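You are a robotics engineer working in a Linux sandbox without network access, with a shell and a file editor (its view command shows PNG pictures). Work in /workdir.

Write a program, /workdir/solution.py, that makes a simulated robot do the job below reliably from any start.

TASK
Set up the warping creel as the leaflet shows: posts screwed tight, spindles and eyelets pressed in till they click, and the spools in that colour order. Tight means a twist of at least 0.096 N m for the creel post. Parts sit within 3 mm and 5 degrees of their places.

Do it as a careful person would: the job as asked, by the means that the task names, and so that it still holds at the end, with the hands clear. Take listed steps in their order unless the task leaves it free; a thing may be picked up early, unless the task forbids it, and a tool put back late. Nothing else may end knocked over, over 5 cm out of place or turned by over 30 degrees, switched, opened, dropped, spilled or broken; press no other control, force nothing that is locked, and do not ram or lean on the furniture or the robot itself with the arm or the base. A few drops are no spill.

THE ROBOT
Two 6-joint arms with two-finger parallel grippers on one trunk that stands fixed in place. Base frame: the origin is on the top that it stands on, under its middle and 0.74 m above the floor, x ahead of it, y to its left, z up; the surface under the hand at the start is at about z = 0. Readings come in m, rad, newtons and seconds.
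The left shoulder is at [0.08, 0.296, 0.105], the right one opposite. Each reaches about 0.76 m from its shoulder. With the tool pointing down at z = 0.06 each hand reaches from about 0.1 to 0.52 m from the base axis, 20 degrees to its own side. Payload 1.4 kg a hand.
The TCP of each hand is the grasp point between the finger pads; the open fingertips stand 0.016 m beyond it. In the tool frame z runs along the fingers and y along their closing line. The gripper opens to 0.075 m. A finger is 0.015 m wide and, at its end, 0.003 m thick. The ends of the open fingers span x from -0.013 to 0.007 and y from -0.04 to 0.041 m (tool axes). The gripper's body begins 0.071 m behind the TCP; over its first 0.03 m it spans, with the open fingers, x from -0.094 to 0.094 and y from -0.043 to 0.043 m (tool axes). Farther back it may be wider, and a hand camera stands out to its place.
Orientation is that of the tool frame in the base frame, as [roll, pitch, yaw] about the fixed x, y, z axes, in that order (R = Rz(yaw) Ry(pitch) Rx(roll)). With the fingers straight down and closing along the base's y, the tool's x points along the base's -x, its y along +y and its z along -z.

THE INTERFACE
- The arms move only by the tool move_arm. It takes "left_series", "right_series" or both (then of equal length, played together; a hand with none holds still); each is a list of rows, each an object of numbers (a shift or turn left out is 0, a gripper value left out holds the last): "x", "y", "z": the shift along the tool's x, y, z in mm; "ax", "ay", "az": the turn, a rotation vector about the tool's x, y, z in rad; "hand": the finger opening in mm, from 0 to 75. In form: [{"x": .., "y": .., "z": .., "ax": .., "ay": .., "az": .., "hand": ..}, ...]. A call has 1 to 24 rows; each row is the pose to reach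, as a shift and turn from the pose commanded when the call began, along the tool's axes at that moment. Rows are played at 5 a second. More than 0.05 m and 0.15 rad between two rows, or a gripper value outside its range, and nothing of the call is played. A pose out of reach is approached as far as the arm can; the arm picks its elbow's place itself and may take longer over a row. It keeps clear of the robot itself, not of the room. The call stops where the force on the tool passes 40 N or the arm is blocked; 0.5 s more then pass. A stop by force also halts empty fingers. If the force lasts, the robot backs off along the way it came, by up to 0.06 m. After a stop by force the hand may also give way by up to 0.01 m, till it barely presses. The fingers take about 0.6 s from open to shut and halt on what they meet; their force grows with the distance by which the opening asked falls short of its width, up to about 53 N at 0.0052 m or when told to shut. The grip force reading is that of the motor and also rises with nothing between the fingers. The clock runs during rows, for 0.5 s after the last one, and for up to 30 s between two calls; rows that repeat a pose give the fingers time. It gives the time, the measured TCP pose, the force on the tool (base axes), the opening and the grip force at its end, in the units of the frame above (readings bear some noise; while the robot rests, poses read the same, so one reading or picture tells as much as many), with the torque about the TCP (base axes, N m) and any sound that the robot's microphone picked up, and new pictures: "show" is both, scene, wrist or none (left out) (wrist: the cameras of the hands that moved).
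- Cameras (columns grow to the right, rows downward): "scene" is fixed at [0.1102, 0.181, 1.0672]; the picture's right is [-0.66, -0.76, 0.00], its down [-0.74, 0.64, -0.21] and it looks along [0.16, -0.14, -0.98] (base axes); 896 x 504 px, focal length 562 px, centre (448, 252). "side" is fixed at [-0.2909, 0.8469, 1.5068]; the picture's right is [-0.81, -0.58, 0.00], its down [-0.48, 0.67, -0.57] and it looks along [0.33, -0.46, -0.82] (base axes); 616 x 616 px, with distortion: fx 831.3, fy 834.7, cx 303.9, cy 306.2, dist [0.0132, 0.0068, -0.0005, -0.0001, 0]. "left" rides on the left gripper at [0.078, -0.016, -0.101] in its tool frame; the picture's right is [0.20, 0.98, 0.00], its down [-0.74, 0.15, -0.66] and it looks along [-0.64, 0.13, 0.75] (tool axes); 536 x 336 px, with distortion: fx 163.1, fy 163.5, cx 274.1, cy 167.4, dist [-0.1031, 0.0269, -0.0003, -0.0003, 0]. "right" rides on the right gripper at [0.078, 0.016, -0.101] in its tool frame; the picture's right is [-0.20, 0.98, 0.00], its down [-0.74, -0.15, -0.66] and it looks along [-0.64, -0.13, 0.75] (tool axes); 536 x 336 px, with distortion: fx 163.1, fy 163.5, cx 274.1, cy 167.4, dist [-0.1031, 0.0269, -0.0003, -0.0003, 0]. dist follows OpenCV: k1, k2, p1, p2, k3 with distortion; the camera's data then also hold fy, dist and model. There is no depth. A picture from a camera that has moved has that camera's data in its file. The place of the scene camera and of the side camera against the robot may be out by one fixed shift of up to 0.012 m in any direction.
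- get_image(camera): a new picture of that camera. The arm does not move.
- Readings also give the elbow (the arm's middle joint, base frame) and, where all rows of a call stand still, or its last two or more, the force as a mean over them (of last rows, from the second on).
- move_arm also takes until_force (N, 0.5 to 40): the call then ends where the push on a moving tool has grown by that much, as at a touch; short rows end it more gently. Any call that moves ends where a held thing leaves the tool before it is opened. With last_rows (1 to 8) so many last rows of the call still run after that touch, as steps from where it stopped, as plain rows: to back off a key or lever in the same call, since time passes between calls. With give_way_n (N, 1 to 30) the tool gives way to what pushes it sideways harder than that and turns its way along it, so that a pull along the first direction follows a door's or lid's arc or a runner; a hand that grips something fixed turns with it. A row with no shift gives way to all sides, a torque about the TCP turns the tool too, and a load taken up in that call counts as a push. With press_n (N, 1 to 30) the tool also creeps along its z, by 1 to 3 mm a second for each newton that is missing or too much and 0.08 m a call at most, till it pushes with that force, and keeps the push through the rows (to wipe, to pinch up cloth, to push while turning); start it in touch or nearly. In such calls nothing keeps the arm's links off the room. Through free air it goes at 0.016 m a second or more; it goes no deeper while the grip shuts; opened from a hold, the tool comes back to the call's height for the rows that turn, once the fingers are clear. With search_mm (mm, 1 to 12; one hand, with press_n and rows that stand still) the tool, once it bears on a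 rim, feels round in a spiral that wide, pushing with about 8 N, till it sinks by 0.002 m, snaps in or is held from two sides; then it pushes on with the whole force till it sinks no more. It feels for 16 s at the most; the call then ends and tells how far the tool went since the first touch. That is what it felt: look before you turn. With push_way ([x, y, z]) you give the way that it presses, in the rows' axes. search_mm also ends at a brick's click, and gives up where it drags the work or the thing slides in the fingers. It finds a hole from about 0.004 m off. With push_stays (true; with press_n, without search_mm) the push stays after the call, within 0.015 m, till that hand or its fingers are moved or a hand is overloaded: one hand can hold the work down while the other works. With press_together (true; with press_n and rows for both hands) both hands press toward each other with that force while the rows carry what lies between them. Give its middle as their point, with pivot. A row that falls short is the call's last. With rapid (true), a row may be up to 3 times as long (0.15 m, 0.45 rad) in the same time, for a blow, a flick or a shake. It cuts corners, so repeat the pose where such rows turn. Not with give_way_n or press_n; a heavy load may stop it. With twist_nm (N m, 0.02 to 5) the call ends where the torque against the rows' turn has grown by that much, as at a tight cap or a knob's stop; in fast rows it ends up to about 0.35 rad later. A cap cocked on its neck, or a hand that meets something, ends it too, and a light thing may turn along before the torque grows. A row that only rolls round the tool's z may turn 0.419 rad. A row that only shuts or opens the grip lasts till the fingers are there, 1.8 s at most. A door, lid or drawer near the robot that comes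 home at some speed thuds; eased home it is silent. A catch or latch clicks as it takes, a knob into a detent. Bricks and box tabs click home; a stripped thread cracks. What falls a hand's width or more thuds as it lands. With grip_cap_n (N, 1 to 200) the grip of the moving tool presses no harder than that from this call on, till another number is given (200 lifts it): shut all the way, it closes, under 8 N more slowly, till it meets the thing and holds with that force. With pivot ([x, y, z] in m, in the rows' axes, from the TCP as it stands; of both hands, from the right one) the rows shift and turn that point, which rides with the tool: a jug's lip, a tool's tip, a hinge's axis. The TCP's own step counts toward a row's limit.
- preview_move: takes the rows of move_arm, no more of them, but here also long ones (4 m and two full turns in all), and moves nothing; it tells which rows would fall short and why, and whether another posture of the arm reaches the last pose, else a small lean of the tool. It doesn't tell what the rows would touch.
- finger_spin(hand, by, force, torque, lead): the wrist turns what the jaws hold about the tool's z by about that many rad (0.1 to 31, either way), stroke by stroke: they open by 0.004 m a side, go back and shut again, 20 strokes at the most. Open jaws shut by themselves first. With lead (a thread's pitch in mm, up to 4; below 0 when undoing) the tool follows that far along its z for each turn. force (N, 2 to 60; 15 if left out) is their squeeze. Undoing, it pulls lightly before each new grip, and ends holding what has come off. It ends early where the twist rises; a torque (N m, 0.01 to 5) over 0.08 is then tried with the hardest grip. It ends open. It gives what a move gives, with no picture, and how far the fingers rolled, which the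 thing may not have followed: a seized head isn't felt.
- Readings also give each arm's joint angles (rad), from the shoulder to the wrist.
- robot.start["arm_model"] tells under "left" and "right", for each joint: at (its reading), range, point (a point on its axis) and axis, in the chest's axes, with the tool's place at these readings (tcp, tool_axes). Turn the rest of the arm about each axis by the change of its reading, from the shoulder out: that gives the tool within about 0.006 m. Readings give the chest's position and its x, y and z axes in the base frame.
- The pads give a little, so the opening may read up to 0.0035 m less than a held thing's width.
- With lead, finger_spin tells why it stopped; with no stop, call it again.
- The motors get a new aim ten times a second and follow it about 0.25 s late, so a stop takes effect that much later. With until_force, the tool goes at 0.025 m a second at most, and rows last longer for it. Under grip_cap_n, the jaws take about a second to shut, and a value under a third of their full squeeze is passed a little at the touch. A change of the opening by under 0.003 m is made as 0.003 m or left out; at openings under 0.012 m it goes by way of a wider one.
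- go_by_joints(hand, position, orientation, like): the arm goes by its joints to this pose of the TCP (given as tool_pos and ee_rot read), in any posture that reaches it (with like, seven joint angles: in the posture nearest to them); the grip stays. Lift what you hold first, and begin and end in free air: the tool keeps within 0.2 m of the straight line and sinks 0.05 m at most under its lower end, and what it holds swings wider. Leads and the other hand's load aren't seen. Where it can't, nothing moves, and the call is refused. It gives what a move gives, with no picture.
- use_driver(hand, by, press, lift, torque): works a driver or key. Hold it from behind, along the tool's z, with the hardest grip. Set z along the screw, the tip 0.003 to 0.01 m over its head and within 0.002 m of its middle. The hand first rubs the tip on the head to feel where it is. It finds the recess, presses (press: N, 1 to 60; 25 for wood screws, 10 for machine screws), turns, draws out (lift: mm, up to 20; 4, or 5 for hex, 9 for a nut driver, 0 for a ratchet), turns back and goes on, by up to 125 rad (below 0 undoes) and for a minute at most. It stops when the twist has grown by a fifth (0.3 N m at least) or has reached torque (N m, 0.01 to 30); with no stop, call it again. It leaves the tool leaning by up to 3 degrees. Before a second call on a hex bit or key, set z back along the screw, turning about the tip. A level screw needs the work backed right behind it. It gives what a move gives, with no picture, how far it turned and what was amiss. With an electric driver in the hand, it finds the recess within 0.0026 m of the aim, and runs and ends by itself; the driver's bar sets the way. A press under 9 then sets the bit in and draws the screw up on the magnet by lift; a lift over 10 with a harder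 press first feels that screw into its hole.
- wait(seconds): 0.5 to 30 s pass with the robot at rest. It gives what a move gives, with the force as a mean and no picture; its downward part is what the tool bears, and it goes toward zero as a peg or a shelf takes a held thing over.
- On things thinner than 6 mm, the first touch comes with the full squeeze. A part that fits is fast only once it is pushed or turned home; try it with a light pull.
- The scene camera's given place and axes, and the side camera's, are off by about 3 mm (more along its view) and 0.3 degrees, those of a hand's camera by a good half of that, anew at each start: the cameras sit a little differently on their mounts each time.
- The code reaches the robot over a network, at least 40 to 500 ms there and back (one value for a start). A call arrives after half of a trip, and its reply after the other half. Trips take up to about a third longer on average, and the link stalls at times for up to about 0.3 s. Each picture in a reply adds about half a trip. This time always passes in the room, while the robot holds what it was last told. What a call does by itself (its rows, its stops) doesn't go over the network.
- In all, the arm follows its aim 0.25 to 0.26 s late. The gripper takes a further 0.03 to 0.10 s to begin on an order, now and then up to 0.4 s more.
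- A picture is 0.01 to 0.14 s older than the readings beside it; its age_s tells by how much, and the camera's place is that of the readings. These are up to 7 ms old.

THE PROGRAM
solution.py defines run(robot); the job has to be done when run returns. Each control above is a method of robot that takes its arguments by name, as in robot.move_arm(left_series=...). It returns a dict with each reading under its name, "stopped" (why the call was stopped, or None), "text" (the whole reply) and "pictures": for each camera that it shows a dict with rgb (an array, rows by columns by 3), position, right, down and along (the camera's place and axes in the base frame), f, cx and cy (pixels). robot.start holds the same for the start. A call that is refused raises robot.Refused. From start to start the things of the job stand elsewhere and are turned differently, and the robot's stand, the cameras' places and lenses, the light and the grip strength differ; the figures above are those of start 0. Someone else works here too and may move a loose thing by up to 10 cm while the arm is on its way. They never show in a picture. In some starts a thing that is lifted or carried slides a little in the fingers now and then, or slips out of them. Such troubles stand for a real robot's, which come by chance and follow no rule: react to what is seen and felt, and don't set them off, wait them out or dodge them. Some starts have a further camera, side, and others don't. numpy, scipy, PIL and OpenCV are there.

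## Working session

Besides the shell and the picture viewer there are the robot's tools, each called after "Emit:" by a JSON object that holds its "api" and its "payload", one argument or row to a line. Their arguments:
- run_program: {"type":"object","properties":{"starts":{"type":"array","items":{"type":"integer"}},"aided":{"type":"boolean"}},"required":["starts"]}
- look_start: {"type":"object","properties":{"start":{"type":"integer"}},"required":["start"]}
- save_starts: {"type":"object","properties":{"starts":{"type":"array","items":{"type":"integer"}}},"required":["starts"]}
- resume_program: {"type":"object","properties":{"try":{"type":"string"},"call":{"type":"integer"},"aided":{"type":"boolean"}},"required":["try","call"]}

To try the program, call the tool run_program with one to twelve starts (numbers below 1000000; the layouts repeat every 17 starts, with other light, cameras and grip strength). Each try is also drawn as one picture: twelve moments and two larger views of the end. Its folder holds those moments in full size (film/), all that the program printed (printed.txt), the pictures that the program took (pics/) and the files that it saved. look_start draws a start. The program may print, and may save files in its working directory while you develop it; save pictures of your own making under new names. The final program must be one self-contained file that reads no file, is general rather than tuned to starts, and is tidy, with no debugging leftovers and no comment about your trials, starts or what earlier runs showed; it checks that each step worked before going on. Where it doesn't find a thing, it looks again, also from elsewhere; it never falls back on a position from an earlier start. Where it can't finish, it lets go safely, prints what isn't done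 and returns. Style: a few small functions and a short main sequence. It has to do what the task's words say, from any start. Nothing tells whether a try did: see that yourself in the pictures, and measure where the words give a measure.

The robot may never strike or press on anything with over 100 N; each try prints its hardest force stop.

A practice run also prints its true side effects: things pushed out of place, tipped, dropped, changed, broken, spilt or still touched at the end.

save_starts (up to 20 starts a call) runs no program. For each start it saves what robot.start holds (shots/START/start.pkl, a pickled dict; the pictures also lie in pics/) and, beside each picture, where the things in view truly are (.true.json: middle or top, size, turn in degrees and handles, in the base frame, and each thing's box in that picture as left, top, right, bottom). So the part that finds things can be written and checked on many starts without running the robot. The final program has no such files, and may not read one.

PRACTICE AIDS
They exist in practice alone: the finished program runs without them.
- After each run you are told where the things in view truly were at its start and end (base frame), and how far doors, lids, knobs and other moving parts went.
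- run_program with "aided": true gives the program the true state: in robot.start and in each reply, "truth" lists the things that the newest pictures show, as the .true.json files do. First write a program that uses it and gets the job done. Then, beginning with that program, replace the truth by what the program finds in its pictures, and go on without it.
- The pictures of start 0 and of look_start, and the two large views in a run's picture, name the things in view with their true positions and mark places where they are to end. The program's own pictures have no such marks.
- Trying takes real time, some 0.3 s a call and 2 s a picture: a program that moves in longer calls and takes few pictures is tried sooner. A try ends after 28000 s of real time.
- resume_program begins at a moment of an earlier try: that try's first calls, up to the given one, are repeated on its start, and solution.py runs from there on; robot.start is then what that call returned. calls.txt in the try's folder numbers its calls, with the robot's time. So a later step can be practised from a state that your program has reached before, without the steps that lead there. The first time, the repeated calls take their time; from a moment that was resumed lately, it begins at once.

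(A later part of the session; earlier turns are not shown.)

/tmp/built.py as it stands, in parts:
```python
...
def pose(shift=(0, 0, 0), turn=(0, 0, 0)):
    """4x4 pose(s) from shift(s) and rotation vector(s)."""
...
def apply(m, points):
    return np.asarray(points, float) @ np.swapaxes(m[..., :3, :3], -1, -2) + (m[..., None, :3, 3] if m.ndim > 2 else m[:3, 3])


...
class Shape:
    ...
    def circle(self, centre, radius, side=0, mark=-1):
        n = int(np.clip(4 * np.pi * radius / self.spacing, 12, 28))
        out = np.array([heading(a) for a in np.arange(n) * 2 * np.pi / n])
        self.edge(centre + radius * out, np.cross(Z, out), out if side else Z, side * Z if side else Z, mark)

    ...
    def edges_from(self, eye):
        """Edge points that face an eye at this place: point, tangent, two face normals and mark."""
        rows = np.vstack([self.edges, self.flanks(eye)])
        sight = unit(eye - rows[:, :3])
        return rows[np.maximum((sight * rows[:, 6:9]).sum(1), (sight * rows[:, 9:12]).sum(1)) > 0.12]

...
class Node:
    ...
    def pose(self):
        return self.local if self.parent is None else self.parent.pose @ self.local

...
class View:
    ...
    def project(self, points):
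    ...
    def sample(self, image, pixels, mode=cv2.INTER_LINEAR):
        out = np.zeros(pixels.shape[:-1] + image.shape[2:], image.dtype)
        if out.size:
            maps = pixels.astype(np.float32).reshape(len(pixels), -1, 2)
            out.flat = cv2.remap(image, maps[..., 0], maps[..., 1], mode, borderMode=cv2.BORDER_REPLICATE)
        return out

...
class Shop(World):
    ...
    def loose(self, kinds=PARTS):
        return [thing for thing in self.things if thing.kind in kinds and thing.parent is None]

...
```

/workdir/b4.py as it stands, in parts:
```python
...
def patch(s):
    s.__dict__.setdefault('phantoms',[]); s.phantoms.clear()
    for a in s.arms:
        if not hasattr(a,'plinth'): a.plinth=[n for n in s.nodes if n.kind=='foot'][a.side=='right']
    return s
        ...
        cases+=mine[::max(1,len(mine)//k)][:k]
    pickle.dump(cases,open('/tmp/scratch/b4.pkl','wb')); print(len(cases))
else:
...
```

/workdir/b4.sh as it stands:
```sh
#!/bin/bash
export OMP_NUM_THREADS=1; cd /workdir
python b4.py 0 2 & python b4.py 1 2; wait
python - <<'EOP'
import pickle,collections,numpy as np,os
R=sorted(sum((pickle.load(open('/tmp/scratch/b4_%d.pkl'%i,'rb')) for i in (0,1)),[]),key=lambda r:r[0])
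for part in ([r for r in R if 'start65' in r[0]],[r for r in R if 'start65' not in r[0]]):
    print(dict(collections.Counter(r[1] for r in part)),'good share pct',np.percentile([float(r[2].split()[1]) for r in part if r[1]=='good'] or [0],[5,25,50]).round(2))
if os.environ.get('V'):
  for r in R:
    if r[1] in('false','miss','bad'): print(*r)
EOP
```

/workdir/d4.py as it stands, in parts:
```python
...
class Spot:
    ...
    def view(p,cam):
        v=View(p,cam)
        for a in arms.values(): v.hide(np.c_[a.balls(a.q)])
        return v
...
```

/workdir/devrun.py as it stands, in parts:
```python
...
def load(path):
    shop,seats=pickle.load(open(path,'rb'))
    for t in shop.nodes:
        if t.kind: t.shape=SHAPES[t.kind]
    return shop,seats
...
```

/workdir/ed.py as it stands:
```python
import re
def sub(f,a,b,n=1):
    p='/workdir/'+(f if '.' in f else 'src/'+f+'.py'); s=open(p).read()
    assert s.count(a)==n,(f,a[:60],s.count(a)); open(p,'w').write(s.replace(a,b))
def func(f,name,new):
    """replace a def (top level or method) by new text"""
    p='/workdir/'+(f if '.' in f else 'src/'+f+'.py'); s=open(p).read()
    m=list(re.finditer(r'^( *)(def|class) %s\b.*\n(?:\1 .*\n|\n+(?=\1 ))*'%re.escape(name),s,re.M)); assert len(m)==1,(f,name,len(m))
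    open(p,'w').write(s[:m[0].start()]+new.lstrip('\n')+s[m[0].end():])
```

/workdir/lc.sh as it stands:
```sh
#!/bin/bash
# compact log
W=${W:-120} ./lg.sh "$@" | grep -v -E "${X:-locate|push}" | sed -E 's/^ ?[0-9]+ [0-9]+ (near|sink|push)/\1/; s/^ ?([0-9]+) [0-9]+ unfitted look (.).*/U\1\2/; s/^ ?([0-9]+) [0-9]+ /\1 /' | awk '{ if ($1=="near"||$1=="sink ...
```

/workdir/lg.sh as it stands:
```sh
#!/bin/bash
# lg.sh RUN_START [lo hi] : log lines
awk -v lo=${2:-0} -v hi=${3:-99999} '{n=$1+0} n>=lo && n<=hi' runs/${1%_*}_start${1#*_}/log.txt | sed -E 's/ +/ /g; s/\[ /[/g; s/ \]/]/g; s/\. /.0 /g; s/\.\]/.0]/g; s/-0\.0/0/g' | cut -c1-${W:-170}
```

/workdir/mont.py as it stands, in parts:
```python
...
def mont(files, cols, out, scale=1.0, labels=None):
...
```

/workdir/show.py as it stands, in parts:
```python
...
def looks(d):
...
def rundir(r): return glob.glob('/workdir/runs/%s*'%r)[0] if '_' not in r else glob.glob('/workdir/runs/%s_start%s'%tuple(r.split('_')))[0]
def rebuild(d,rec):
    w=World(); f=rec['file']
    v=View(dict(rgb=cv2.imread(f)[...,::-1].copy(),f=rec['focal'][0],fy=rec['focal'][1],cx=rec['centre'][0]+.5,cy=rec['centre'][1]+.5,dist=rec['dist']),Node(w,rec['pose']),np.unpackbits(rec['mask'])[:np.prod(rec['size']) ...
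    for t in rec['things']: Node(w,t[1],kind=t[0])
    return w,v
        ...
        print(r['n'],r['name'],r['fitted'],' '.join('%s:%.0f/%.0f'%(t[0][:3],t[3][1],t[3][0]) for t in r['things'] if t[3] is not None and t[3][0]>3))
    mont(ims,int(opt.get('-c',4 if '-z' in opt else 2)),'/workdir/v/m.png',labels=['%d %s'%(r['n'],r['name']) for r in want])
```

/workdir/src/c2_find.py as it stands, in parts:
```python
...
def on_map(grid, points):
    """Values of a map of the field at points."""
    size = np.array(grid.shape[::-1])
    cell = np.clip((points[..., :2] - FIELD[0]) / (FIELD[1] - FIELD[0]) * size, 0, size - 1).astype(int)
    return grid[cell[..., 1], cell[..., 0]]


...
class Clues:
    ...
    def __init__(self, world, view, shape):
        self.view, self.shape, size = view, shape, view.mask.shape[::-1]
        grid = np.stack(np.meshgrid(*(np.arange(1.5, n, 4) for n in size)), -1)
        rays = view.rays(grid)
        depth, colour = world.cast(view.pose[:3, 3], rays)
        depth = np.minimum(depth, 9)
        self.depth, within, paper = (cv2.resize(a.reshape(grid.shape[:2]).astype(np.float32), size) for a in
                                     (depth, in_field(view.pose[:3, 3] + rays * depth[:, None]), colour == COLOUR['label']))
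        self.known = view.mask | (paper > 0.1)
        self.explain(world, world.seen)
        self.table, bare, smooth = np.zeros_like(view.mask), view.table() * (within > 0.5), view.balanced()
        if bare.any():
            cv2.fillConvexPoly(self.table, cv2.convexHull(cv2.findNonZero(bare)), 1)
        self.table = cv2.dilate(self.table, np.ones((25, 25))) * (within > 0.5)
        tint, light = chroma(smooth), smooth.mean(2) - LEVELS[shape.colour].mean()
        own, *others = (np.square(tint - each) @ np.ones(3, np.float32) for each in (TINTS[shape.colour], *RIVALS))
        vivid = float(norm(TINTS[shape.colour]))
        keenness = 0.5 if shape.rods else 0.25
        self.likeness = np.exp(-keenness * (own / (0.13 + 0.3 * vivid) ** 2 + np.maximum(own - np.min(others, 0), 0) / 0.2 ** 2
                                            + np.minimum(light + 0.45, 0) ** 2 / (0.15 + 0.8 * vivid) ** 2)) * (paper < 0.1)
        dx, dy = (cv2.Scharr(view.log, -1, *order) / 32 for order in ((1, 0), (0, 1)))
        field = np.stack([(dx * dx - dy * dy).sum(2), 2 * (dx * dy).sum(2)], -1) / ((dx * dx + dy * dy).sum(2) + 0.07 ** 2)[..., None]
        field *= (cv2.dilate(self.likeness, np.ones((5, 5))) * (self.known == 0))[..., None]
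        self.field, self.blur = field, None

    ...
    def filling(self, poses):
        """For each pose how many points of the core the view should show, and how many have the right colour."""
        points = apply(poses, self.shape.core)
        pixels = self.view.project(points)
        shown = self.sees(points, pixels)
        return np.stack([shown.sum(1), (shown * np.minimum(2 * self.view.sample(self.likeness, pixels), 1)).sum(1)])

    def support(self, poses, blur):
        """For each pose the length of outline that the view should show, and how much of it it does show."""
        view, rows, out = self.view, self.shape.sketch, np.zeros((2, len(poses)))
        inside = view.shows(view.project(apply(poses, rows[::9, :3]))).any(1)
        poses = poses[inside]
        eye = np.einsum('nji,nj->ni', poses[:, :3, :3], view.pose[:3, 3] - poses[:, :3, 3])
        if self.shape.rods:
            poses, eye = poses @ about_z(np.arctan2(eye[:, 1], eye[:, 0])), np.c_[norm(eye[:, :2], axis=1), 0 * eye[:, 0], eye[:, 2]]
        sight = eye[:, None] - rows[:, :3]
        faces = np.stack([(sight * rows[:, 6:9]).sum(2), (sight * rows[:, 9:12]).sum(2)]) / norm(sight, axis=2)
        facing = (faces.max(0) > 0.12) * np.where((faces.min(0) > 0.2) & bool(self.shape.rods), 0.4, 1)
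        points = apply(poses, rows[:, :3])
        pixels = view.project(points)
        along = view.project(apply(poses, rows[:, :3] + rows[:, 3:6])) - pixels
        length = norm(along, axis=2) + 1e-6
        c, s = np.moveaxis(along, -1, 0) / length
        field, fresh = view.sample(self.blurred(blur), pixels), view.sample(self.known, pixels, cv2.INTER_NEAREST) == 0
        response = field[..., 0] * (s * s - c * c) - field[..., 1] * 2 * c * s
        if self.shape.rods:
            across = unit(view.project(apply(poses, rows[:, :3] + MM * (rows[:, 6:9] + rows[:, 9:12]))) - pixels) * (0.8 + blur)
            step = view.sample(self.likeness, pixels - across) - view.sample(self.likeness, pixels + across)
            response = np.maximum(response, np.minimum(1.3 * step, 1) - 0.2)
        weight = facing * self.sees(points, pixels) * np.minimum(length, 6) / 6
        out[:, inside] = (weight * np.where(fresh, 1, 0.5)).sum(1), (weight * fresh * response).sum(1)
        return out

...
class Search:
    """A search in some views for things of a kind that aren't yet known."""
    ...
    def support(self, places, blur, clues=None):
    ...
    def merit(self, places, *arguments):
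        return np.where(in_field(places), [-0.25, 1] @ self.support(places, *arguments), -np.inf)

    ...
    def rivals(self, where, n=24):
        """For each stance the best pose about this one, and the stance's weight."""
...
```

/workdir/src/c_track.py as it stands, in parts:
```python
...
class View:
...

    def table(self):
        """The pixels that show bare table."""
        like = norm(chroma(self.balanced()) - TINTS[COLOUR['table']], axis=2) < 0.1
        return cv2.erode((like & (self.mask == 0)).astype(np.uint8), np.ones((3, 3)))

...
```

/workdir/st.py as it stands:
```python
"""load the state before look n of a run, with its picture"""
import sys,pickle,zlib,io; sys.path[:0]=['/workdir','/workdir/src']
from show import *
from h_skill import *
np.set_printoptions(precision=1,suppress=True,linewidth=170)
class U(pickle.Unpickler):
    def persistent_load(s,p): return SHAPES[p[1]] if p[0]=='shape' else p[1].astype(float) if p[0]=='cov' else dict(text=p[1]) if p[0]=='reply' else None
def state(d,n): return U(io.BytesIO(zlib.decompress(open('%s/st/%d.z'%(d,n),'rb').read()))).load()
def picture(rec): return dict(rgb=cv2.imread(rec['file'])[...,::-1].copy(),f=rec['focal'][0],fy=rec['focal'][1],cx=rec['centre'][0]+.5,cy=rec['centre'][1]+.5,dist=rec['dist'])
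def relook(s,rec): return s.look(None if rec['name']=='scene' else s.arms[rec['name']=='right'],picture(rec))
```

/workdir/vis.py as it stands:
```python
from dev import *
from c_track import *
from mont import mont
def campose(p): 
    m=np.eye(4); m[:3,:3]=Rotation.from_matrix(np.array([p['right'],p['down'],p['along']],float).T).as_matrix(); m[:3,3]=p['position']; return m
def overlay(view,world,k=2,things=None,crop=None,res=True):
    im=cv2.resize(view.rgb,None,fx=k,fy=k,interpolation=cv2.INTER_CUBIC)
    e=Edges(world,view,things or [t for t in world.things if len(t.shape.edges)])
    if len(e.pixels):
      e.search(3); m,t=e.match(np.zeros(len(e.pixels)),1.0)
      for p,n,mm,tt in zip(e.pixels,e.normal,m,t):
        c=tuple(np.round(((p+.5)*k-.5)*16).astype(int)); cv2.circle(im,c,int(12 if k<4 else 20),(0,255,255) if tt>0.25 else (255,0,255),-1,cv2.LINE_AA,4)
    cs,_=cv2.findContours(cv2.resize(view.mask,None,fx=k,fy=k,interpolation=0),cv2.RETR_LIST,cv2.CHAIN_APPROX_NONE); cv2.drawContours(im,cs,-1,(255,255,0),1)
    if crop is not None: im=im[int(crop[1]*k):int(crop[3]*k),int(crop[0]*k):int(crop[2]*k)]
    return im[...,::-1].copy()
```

```bash
cd /workdir; export OMP_NUM_THREADS=1; cat > t11.py <<'EOF'
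from st import *
cases=pickle.load(open('/tmp/scratch/b4.pkl','rb')); ims=[]
for key in sys.argv[1:]:
    run,n=key.split(':'); d,r1,r2,U=[c for c in cases if c[0]==rundir(run) and c[2]['n']==int(n)][0]
    s=state(d,r2['n']); s.__dict__.setdefault('phantoms',[])
    for a in s.arms:
        if not hasattr(a,'plinth'): a.plinth=[n for n in s.nodes if n.kind=='foot'][a.side=='right']
    v1=rebuild(d,r1)[1]; v1.camera=None; v2=relook(s,r2)
    for t in s.loose(['eyelet']): t.known=False
    S=Search(s,[v1,v2],'eyelet')
    for u in U:
      if u['near']:
        rv=list(S.rivals(pose(u['p'])))
        def pl(m,w): return np.array([[m[0,3],m[1,3],np.arctan2(m[1,2],m[0,2]),np.arccos(m[2,2]),0.3,0,w]])
        m,w=max(rv,key=lambda r:S.merit(pl(*r),.7)[0])
        print(key,(u['p']/MM).round(),'plain %.2f'%on_map(S.plain,u['p']),'tilt %.0f'%(np.arccos(m[2,2])/DEG),[c.support(m[None],.7).ravel().round() for c in S.clues],[c.filling(m[None]).ravel().round(1) for c in S.clues],S.support(pl(m,w),.7).ravel())
        for v,c in zip((v1,v2),S.clues):
            p=v.project(u['p']).round().astype(int); h=20; p=np.clip(p,h,np.array(v.mask.shape[::-1])-h)
            cut=lambda a:cv2.resize(a[p[1]-h:p[1]+h,p[0]-h:p[0]+h],None,fx=4,fy=4,interpolation=cv2.INTER_NEAREST)
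            g=lambda a:np.repeat((np.clip(a,0,1)*255).astype(np.uint8)[...,None],3,2)
            im=cut(v.rgb[...,::-1]); 
            for q in v.project(apply(m,SHAPES['eyelet'].edges_from(apply(inv(m),v.pose[:3,3]))[:,:3])): cv2.circle(im,tuple(((q-p+h+.5)*4).astype(int)),0,(255,0,255),-1)
            ims+=[im,cut(g(c.likeness)),cut(g(norm(c.field,axis=2))+g(c.known*.3)*np.array([0,0,1],np.uint8))]
mont(ims,6,'/workdir/v/m.png')
EOF
python t11.py 027_65:742 027_65:1137 027_66:730 027_63:799 022_59:665
```

```text
/workdir/t11.py:14: RuntimeWarning: invalid value encountered in arccos
  def pl(m,w): return np.array([[m[0,3],m[1,3],np.arctan2(m[1,2],m[0,2]),np.arccos(m[2,2]),0.3,0,w]])
/workdir/src/c2_find.py:30: RuntimeWarning: invalid value encountered in cast
  cell = np.clip((points[..., :2] - FIELD[0]) / (FIELD[1] - FIELD[0]) * size, 0, size - 1).astype(int)
Traceback (most recent call last):
  File "/workdir/t11.py", line 15, in <module>
    m,w=max(rv,key=lambda r:S.merit(pl(*r),.7)[0])
        ~~~^^^^^^^^^^^^^^^^^^^^^^^^^^^^^^^^^^^^^^^
  File "/workdir/t11.py", line 15, in <lambda>
    m,w=max(rv,key=lambda r:S.merit(pl(*r),.7)[0])
                            ~~~~~~~^^^^^^^^^^^
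  File "/workdir/src/c2_find.py", line 198, in merit
    return np.where(in_field(places), [-0.25, 1] @ self.support(places, *arguments), -np.inf)
                                                   ~~~~~~~~~~~~^^^^^^^^^^^^^^^^^^^^
  File "/workdir/src/c2_find.py", line 188, in support
    poses = self.ground.rest(self.shape, places)
  File "/workdir/src/c2_find.py", line 56, in rest
    low, high = ((on_map(limit, axis) + radius * np.abs(np.sin(places[:, 3:4])) - axis[..., 2]).max(1) for limit in self.limits)
    ^^^^^^^^^
  File "/workdir/src/c2_find.py", line 56, in <genexpr>
    low, high = ((on_map(limit, axis) + radius * np.abs(np.sin(places[:, 3:4])) - axis[..., 2]).max(1) for limit in self.limits)
                  ~~~~~~^^^^^^^^^^^^^
  File "/workdir/src/c2_find.py", line 31, in on_map
    return grid[cell[..., 1], cell[..., 0]]
           ~~~~^^^^^^^^^^^^^^^^^^^^^^^^^^^^
IndexError: index -9223372036854775808 is out of bounds for axis 0 with size 1650
```

```bash
cd /workdir; export OMP_NUM_THREADS=1; sed -i 's/np.arccos(m\[2,2\])/np.arccos(np.clip(m[2,2],-1,1))/g' t11.py; python t11.py 027_65:742 027_65:1137 027_66:730 027_63:799 022_59:665
```

```text
027_65:742 [207. -79.  18.] plain 1.00 tilt 0 [array([20.,  6.]), array([14.,  2.])] [array([5., 5.]), array([4. , 3.8])] [33.5  7.9]
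027_65:742 [212.   9.  18.] plain 1.00 tilt 0 [array([12.,  6.]), array([18.,  4.])] [array([5., 5.]), array([5., 5.])] [29.9 10.9]
027_65:1137 [209. -79.  18.] plain 1.00 tilt 0 [array([13.,  6.]), array([17.,  1.])] [array([5., 5.]), array([5. , 3.9])] [29.3  6.1]
027_65:1137 [253. -20.  18.] plain 1.00 tilt 74 [array([21.,  8.]), array([19.,  1.])] [array([6., 6.]), array([6. , 4.2])] [39.7  7.7]
027_66:730 [254. 111.  18.] plain 1.00 tilt 90 [array([25., 12.]), array([20., 12.])] [array([6., 6.]), array([6., 6.])] [44.6 22.8]
027_66:730 [238. -25.  18.] plain 1.00 tilt 90 [array([10.,  5.]), array([24.,  6.])] [array([6., 6.]), array([6., 6.])] [34.9  9.9]
027_63:799 [266.  25.  18.] plain 1.00 tilt 90 [array([19.,  7.]), array([14.,  2.])] [array([6., 6.]), array([6. , 4.9])] [33.5  8.2]
022_59:665 [ 269. -225.   18.] plain 1.00 tilt 90 [array([19., 13.]), array([24., 12.])] [array([6., 6.]), array([6., 6.])] [44.  22.2]
022_59:665 [ 289. -285.   17.] plain 1.00 tilt 90 [array([21., 10.]), array([18.,  6.])] [array([6., 6.]), array([6. , 5.4])] [38.5 14.1]
022_59:665 [ 300. -170.   17.] plain 1.00 tilt 90 [array([23., 13.]), array([24., 16.])] [array([6., 6.]), array([6., 6.])] [47.2 27.9]
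```

View /workdir/v/m.png

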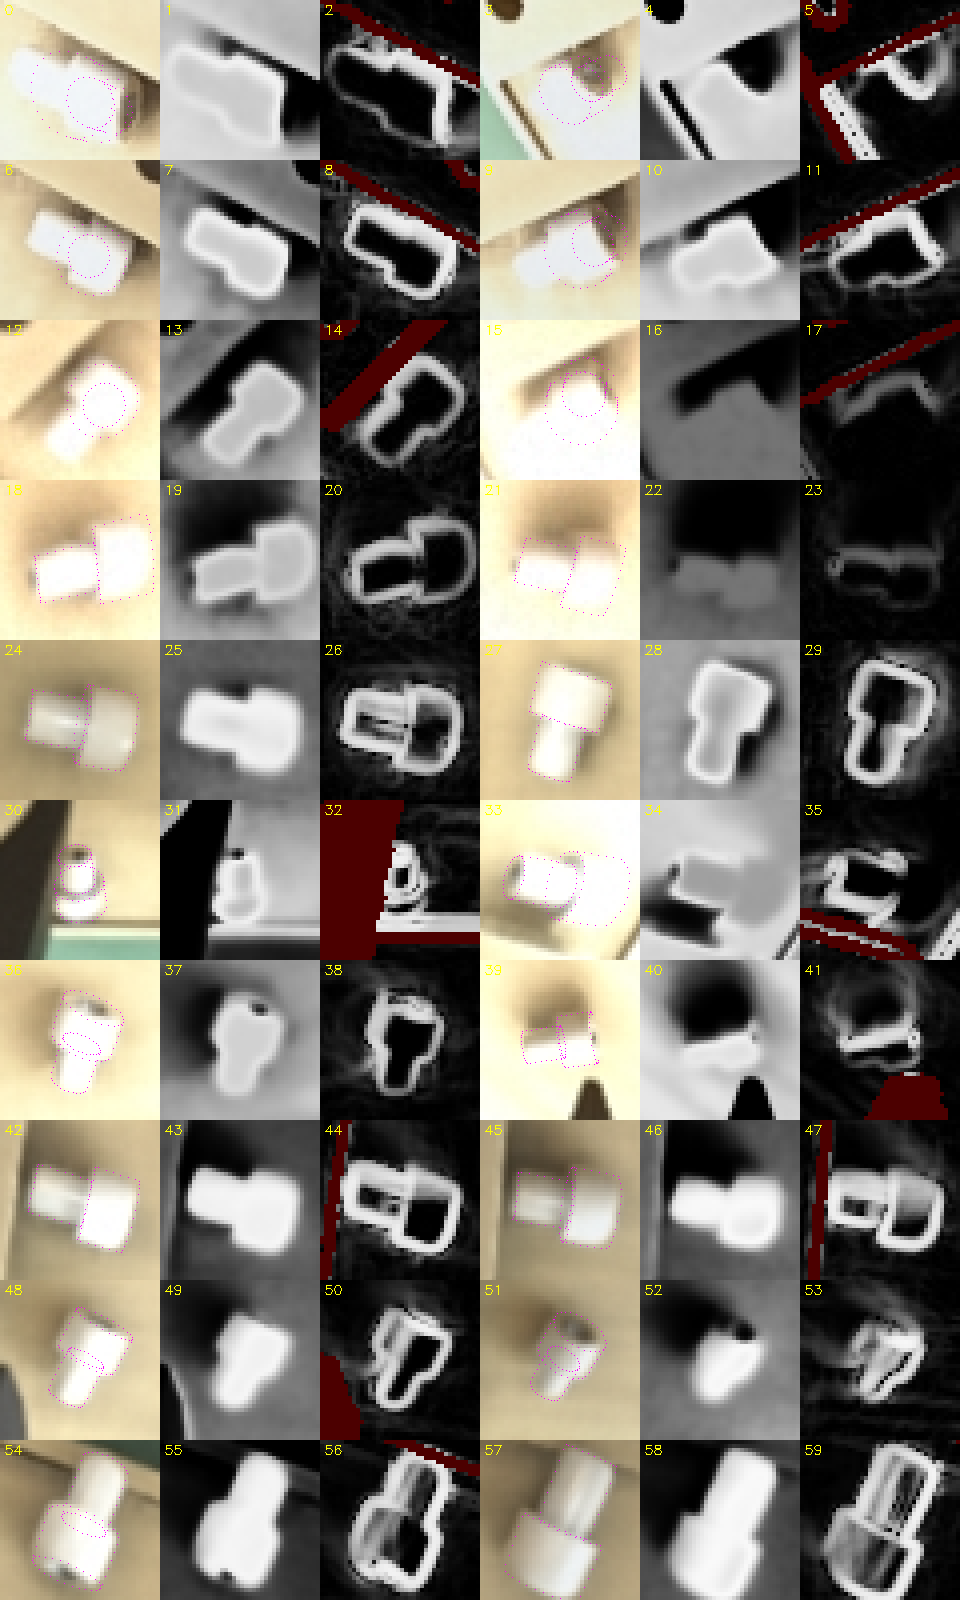

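```bash
cd /workdir; export OMP_NUM_THREADS=1; cp -r src src_027; python - <<'EOF'
from ed import *
sub('c2_find',"""        dx, dy = (cv2.Scharr(view.log, -1, *order) / 32 for order in ((1, 0), (0, 1)))
""","""        self.relief, self.glare = self.likeness, view.glare()
        if shape.colour == COLOUR['china']:
            self.likeness = np.maximum(self.likeness, self.glare * (paper < 0.1))
            self.relief = self.likeness * (1 + 3 * np.maximum(cv2.GaussianBlur(view.log[..., 2], (0, 0), 0.5) - 5.2, 0))
        dx, dy = (cv2.Scharr(view.log, -1, *order) / 32 for order in ((1, 0), (0, 1)))
""")
sub('c2_find',"""            step = view.sample(self.likeness, pixels - across) - view.sample(self.likeness, pixels + across)
            response = np.maximum(response, np.minimum(1.3 * step, 1) - 0.2)
""","""            step = view.sample(self.relief, pixels - across) - view.sample(self.relief, pixels + across)
            response = np.maximum(response, np.minimum(1.3 * step, 1) - 0.2)
            facing = facing * (1 - 0.7 * view.sample(self.glare, pixels + across) * (1 - np.maximum(response, 0)))
""")
sub('c_track',"""    def table(self):
""","""    def glare(self):
        \"\"\"How nearly each pixel is washed out, from 0 to 1.\"\"\"
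        palest = cv2.GaussianBlur(self.rgb.min(2).astype(np.float32), (0, 0), 0.8)
        return np.clip((palest - max(np.percentile(palest, 99.9), 230)) / 25 + 1.3, 0, 1)

    def table(self):
""")
EOF
time V=1 ./b4.sh
```

```text
{'bad': 15, 'good': 13, 'false': 3, 'good_far': 2, 'miss': 5, 'bad_far': 2} good share pct [0.44 0.49 0.51]
{'good': 90, 'miss': 4, 'bad': 9, 'bad_far': 3, 'false': 4, 'good_far': 4} good share pct [0.43 0.54 0.59]
022_start52 817 miss 7 0.69 [182.  -6.  20.]
022_start53 709 miss 6 0.28 [295. -95.  18.]
022_start57 706 bad 17 0.50 [2. 2. 8.] -16
022_start57 819 bad 22 0.53 [ 7. -6. -0.] 0
022_start57 819 false 12 0.41 [446. -39.   7.]
022_start57 867 bad 15 0.54 [ 5. -1.  0.] 0
022_start58 768 bad 32 0.67 [ 1. -4. -0.] -2
022_start58 768 bad 29 0.67 [ 1. -3. -1.] 0
022_start59 665 false 14 0.54 [ -42. -649.    9.]
027_start61 700 bad 22 0.43 [ 1. -3. -0.] 18
027_start62 783 false 14 0.47 [ 452. -246.    7.]
027_start63 646 bad 22 0.48 [ 1. -2. -3.] -6
027_start63 646 miss 11 0.59 [181.  10.  25.]
027_start63 718 miss 11 0.56 [264.  24.  18.]
027_start63 799 false 12 0.52 [ 20. -46.  -1.]
027_start64 724 bad 12 0.52 [ -2.   2. -10.] -90
027_start65 1137 bad 18 0.48 [ 3.  1. -1.] -16
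027_start65 1137 bad 17 0.49 [ 3. -2. -0.] 0
027_start65 1317 false 16 0.49 [ 15. -38.  -1.]
027_start65 1695 bad 22 0.58 [ 3. -2. -0.] 0
027_start65 1776 miss 10 0.49 [320. -92.  18.]
027_start65 1943 bad 12 0.60 [ 3. -1. -0.] 0
027_start65 2035 miss 12 0.56 [210. -79.  18.]
027_start65 2241 bad 18 0.46 [ 3. -1. -1.] 0
027_start65 2301 bad 17 0.63 [ 3. -1. -0.] 0
027_start65 2301 false 13 0.48 [ 527. -321.    9.]
027_start65 2301 miss 13 0.48 [320. -92.  18.]
027_start65 2545 bad 13 0.46 [ 4. -0. -1.] -11
027_start65 2608 bad 14 0.54 [ 3. -1. -1.] -12
027_start65 2766 bad 19 0.50 [  3.   4. -11.] -90
027_start65 2766 bad 12 0.36 [ 2. -7. -1.] -16
027_start65 652 miss 9 0.46 [213.   9.  18.]
027_start65 742 bad 14 0.38 [  5.  -1. -11.] -90
027_start65 856 bad 21 0.55 [ 3. -0. -1.] -16
027_start65 856 miss 11 0.46 [320. -92.  18.]
027_start65 936 bad 15 0.46 [  4.   0. -11.] -90
027_start65 936 bad 16 0.42 [  7. -10.  -1.] -16
027_start65 976 false 12 0.57 [ 356. -105.   17.]
027_start65 976 bad 15 0.39 [  6.   3. -11.] -90
027_start66 730 bad 13 0.44 [-1. -3. -1.] -16
real	3m34.621s
user	6m57.026s
sys	0m0.805s
```

```bash
cd /workdir; export OMP_NUM_THREADS=1; python - <<'EOF'
from show import *
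np.set_printoptions(precision=3,suppress=True,linewidth=170)
L=looks(rundir('027_61')); last=None
for r in L:
    for t in r['truth'] or []:
        if 'jumper' in t['name'] or 'towel' in t['name']:
            if r['n']<3: print(t)
        if 'jumper' in t['name'] and (last is None or norm(np.subtract(t['centre'],last))>.002): print(r['n'],t['centre'],t.get('size'),t['yaw']); last=t['centre']
EOF
grep -E "spindle \[.*merit|SNAG|CHECKPOINT" runs/027_start61/log.txt | head -24 | cut -c1-140
```

```text
  17   48 CHECKPOINT s cpu 42
 120  359 CHECKPOINT 0 cpu 56
 219  620 CHECKPOINT 1 cpu 72
 224  630   spindle [198.8 828.4  10.3] left merit 14.4 [   7.7    0.    44.1   -0.  -125.    -0. ] 
 268  721 CHECKPOINT 2 cpu 82
 272  731   spindle [118.5 475.7  16.2] left merit 11.7 [   6.     0.    56.1   -0.  -115.    -0. ] 
 313  815 CHECKPOINT 3 cpu 92
 317  824   spindle [363.6 490.4  15.7] left merit 11.2 [-10.8   0.   15.    0.   80.    0. ] rest
 335  862   spindle [358.2 334.2  11.6] left merit 14.9 [ -8.4   0.   21.4   0.  120.    0. ] 
 377  946 CHECKPOINT 4 cpu 110
 381  955   spindle [213.1 725.1  16.3] left merit 10.7 [-10.3   0.   29.1   0.   75.    0. ] rest
 402 1000   spindle [ 40.8 760.7  10. ] left merit 14.2 [-11.8   0.   36.1   0.  110.    0. ] 
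 446 1100 CHECKPOINT 5 cpu 134
 480 1179 CHECKPOINT 6 cpu 138
 511 1245 CHECKPOINT 7 cpu 142
 541 1305 CHECKPOINT 8 cpu 146
 593 1405 CHECKPOINT 9 cpu 152
 609 1436 SNAG the fingers do not get round the rail
 624 1466 SNAG the fingers do not get round the rail
 668 1543 CHECKPOINT 10 cpu 172
 739 1713 CHECKPOINT 11 cpu 195
 799 1841 CHECKPOINT 12 cpu 212
 840 1918 CHECKPOINT 13 cpu 219
 921 2113 CHECKPOINT 14 cpu 245Traceback (most recent call last):
  File "<stdin>", line 8, in <module>
KeyError: 'yaw'
```

```bash
cd /workdir; export OMP_NUM_THREADS=1; python - <<'EOF'
from show import *
np.set_printoptions(precision=3,suppress=True,linewidth=170)
L=looks(rundir('027_61')); last=None
for r in L:
    for t in r['truth'] or []:
        if 'jumper' in t['name'] and (last is None or norm(np.subtract(t['centre'],last))>.002): print(r['n'],t); last=t['centre']
print([t for r in L for t in r['truth'] or [] if 'towel' in t['name']][:1])
EOF
python show.py 027_61 3-8 222-228 -k 1 -c 3 | cut -c1-30
```

```text
222 {'name': 'blue jumper', 'centre': [0.362, 0.86, 0.027], 'corners': [[0.259, 0.892, 0.006], [0.36, 0.767, 0.003], [0.465, 0.905, 0.002], [0.307, 0.968, 0.005]], 'top_z': 0.09, 'own_corners': [[0.365, 0.768, 0.002], [0.279, 0.957, 0.004], [0.354, 0.912, 0.004], [0.416, 0.866, 0.001]], 'lies_open': 0.19, 'neck': [0.303, 0.84, 0.002]}
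601 {'name': 'blue jumper', 'centre': [0.327, 0.925, 0.024], 'corners': [[0.241, 0.97, 0.008], [0.287, 0.821, 0.003], [0.459, 0.894, 0.005], [0.303, 1.018, -0.005]], 'top_z': 0.078, 'own_corners': [[0.29, 0.822, 0.005], [0.271, 1.012, 0.0], [0.354, 0.941, 0.001], [0.386, 0.895, 0.001]], 'lies_open': 0.19, 'neck': [0.272, 0.901, 0.001]}
607 {'name': 'blue jumper', 'centre': [0.328, 0.927, 0.024], 'corners': [[0.243, 0.974, 0.009], [0.287, 0.824, 0.003], [0.459, 0.894, 0.005], [0.303, 1.02, -0.009]], 'top_z': 0.078, 'own_corners': [[0.29, 0.825, 0.004], [0.272, 1.013, -0.005], [0.355, 0.942, 0.001], [0.386, 0.895, 0.001]], 'lies_open': 0.19, 'neck': [0.274, 0.905, 0.001]}
631 {'name': 'blue jumper', 'centre': [0.329, 0.929, 0.024], 'corners': [[0.243, 0.976, 0.009], [0.288, 0.826, 0.003], [0.459, 0.894, 0.005], [0.304, 1.019, -0.013]], 'top_z': 0.078, 'own_corners': [[0.292, 0.826, 0.004], [0.273, 1.012, -0.01], [0.356, 0.943, 0.001], [0.386, 0.896, 0.001]], 'lies_open': 0.19, 'neck': [0.275, 0.907, 0.001]}
[{'name': 'towel', 'centre': [0.361, -0.262, 0.02], 'corners': [[0.272, -0.263, 0.013], [0.331, -0.337, 0.03], [0.454, -0.349, 0.003], [0.361, -0.175, 0.024]], 'top_z': 0.063, 'own_corners': [[0.415, -0.348, 0.001], [0.41, -0.25, 0.001], [0.322, -0.195, 0.001], [0.294, -0.266, 0.001]], 'lies_open': 0.17}]Traceback (most recent call last):
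  File "/workdir/show.py", line 38, in <module>
    ims.append(overlay(v,w,k,crop=crop))
               ~~~~~~~^^^^^^^^^^^^^^^^^
  File "/workdir/vis.py", line 8, in overlay
    e=Edges(world,view,things or [t for t in world.things if len(t.shape.edges)])
  File "/workdir/src/c_track.py", line 267, in __init__
    rows, owner = np.vstack(rows), np.array(owner, int)
                  ~~~~~~~~~^^^^^^
    return _nx.concatenate(arrs, 0, dtype=dtype, casting=casting)
           ~~~~~~~~~~~~~~~^^^^^^^^^^^^^^^^^^^^^^^^^^^^^^^^^^^^^^^
ValueError: need at least one array to concatenate
```

```bash
cd /workdir; export OMP_NUM_THREADS=1; X='push|near|sink|seen|slide|locate|hook|stroke' C=170 ./lc.sh 027_61 541 668; python - <<'EOF'
from show import *
np.set_printoptions(precision=3,suppress=True,linewidth=170)
L=looks(rundir('027_61'))
print([(r['n'],r['name']) for r in L if any('jumper' in t['name'] for t in r['truth'] or [])])
EOF
python show.py 027_61 222-228 381-387 597-607 -k 1 -c 4 | cut -c1-30
```

```text
 | U541r
541 seated [0.2 0.1 1.0 -0.1 0.6 0.0] 2
541 CHECKPOINT 8 cpu 146
546 lost yellow -9.842485759342324
550 yellow [294.6 -55.6 44.4] left merit 16.3 [-5.9 0.0 53.2 0.0 145.0 0.0] 
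556 reached [-1.8 3.2 -3.2] [-1.2 3.3 -0.8]
559 reached [-0.8 -1.6 1.5] [-2.9 3.9 -0.2]
560 gripped 45.0 [3.3 1.3 0.7 -0.2 -0.1 0.0]
567 hover 0 0 [0.2 1.9 109.1] in hand [30.2 0.3 46.4 0.2 -143.1 0.5]
571 hover 0 1 [1.0 2.2 92.6] in hand [31.0 0.2 46.0 0.1 -142.3 0.3]
576 hover 0 2 [-0.4 0.2 99.1] in hand [30.9 0.2 46.0 0.1 -142.5 0.3]
581 hover 0 3 [-0.3 0.4 99.2] in hand [30.8 0.2 46.3 0.1 -143.0 0.4]
589 down [-1.3 1.5 4.2] [-0.1 -0.8 1.7] | U593r
593 seated [-0.2 -0.1 0.3 0.2 -0.1 0] 2
593 CHECKPOINT 9 cpu 152
598 rail [195.4 759.9 18.0] left merit 12.3 [128.0 0.0 15.8 0.0 145.0 0.0]  | U601l
602 reached [1.2 2.8 7.5] [1.8 1.9 2.9] | U604l
605 reached [0.0 2.3 7.5] [4.3 13.9 5.2] | U607l
608 reached [0.4 0.4 6.5] [1.6 6.9 4.2]
609 SNAG the fingers do not get round the rail
613 rail [194.4 759.7 18.0] left merit 10.6 [127.6 0.0 15.2 0.0 140.0 0.0] 
616 rescued [('spindle board', array([65.5, 16.4]), array([65.8, 35.4]))]
617 reached [1.7 1.3 5.8] [0.6 -1.5 1.8]
620 reached [-0.4 3.3 5.2] [-0.8 1.5 3.2]
623 reached [2.2 6.7 5.0] [1.0 6.1 3.5]
624 SNAG the fingers do not get round the rail
628 rescued [('base', array([35.3, 4.3]), array([35.6, 13.5])), ('spindle board', array([165.9, 41.9]), array([167
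628 rail [194.7 759.0 18.0] left merit 12.3 [127.2 0.0 14.5 0.0 135.0 0.0] 
632 reached [0.6 0.3 3.7] [-0.1 -3.0 1.6]
635 reached [0.4 1.6 2.7] [1.3 4.1 4.8]
636 gripped 29.5 [3.6 0.4 0.8 -0.2 0.5 0.3]
643 rescued [('base', array([36.2, 6.9]), array([38.3, 22.4])), ('post', array([21.0 , 1.4]), array([15.6, 7.8])),
643 hover 0 0 [11.5 -9.5 35.2] in hand [104.1 0.6 -79.4 0.5 -135.5 -0.1]
648 hover 0 1 [1.0 -0.1 16.1] in hand [104.0 0.7 -79.2 0.6 -135.5 -0.1]
654 hover 1 0 [1.2 -0.6 22.0] in hand [104.1 0.9 -78.8 0.7 -135.6 0.0]
659 hover 1 1 [0.4 -0.2 16.7] in hand [104.1 0.9 -78.7 0.7 -135.6 0.1]
664 down [0 0.9 3.0 -0.7 0.9 3.2] [2.2 -1.6 2.0]
668 seated [0.2 -0.2 0.7 0.2 0.1 0] 2
668 CHECKPOINT 10 cpu 172

[(222, 'left'), (224, 'left'), (228, 'left'), (232, 'left'), (601, 'left'), (604, 'left'), (607, 'left'), (616, 'left'), (619, 'left'), (622, 'left'), (631, 'left'), (634, 'left'), (638, 'left')]
222 left True bas:8/28 spi:81/
224 left True bas:31/53 spi:79
228 left True spi:9/14 rai:7/1
381 left True bas:23/49 spi:73
384 left True spi:63/98 rai:97
598 left True spi:100/181 rai:
601 left False spi:21/63 rai:5
604 left False spi:24/66 rai:4
607 left False spi:22/66 rai:4
```

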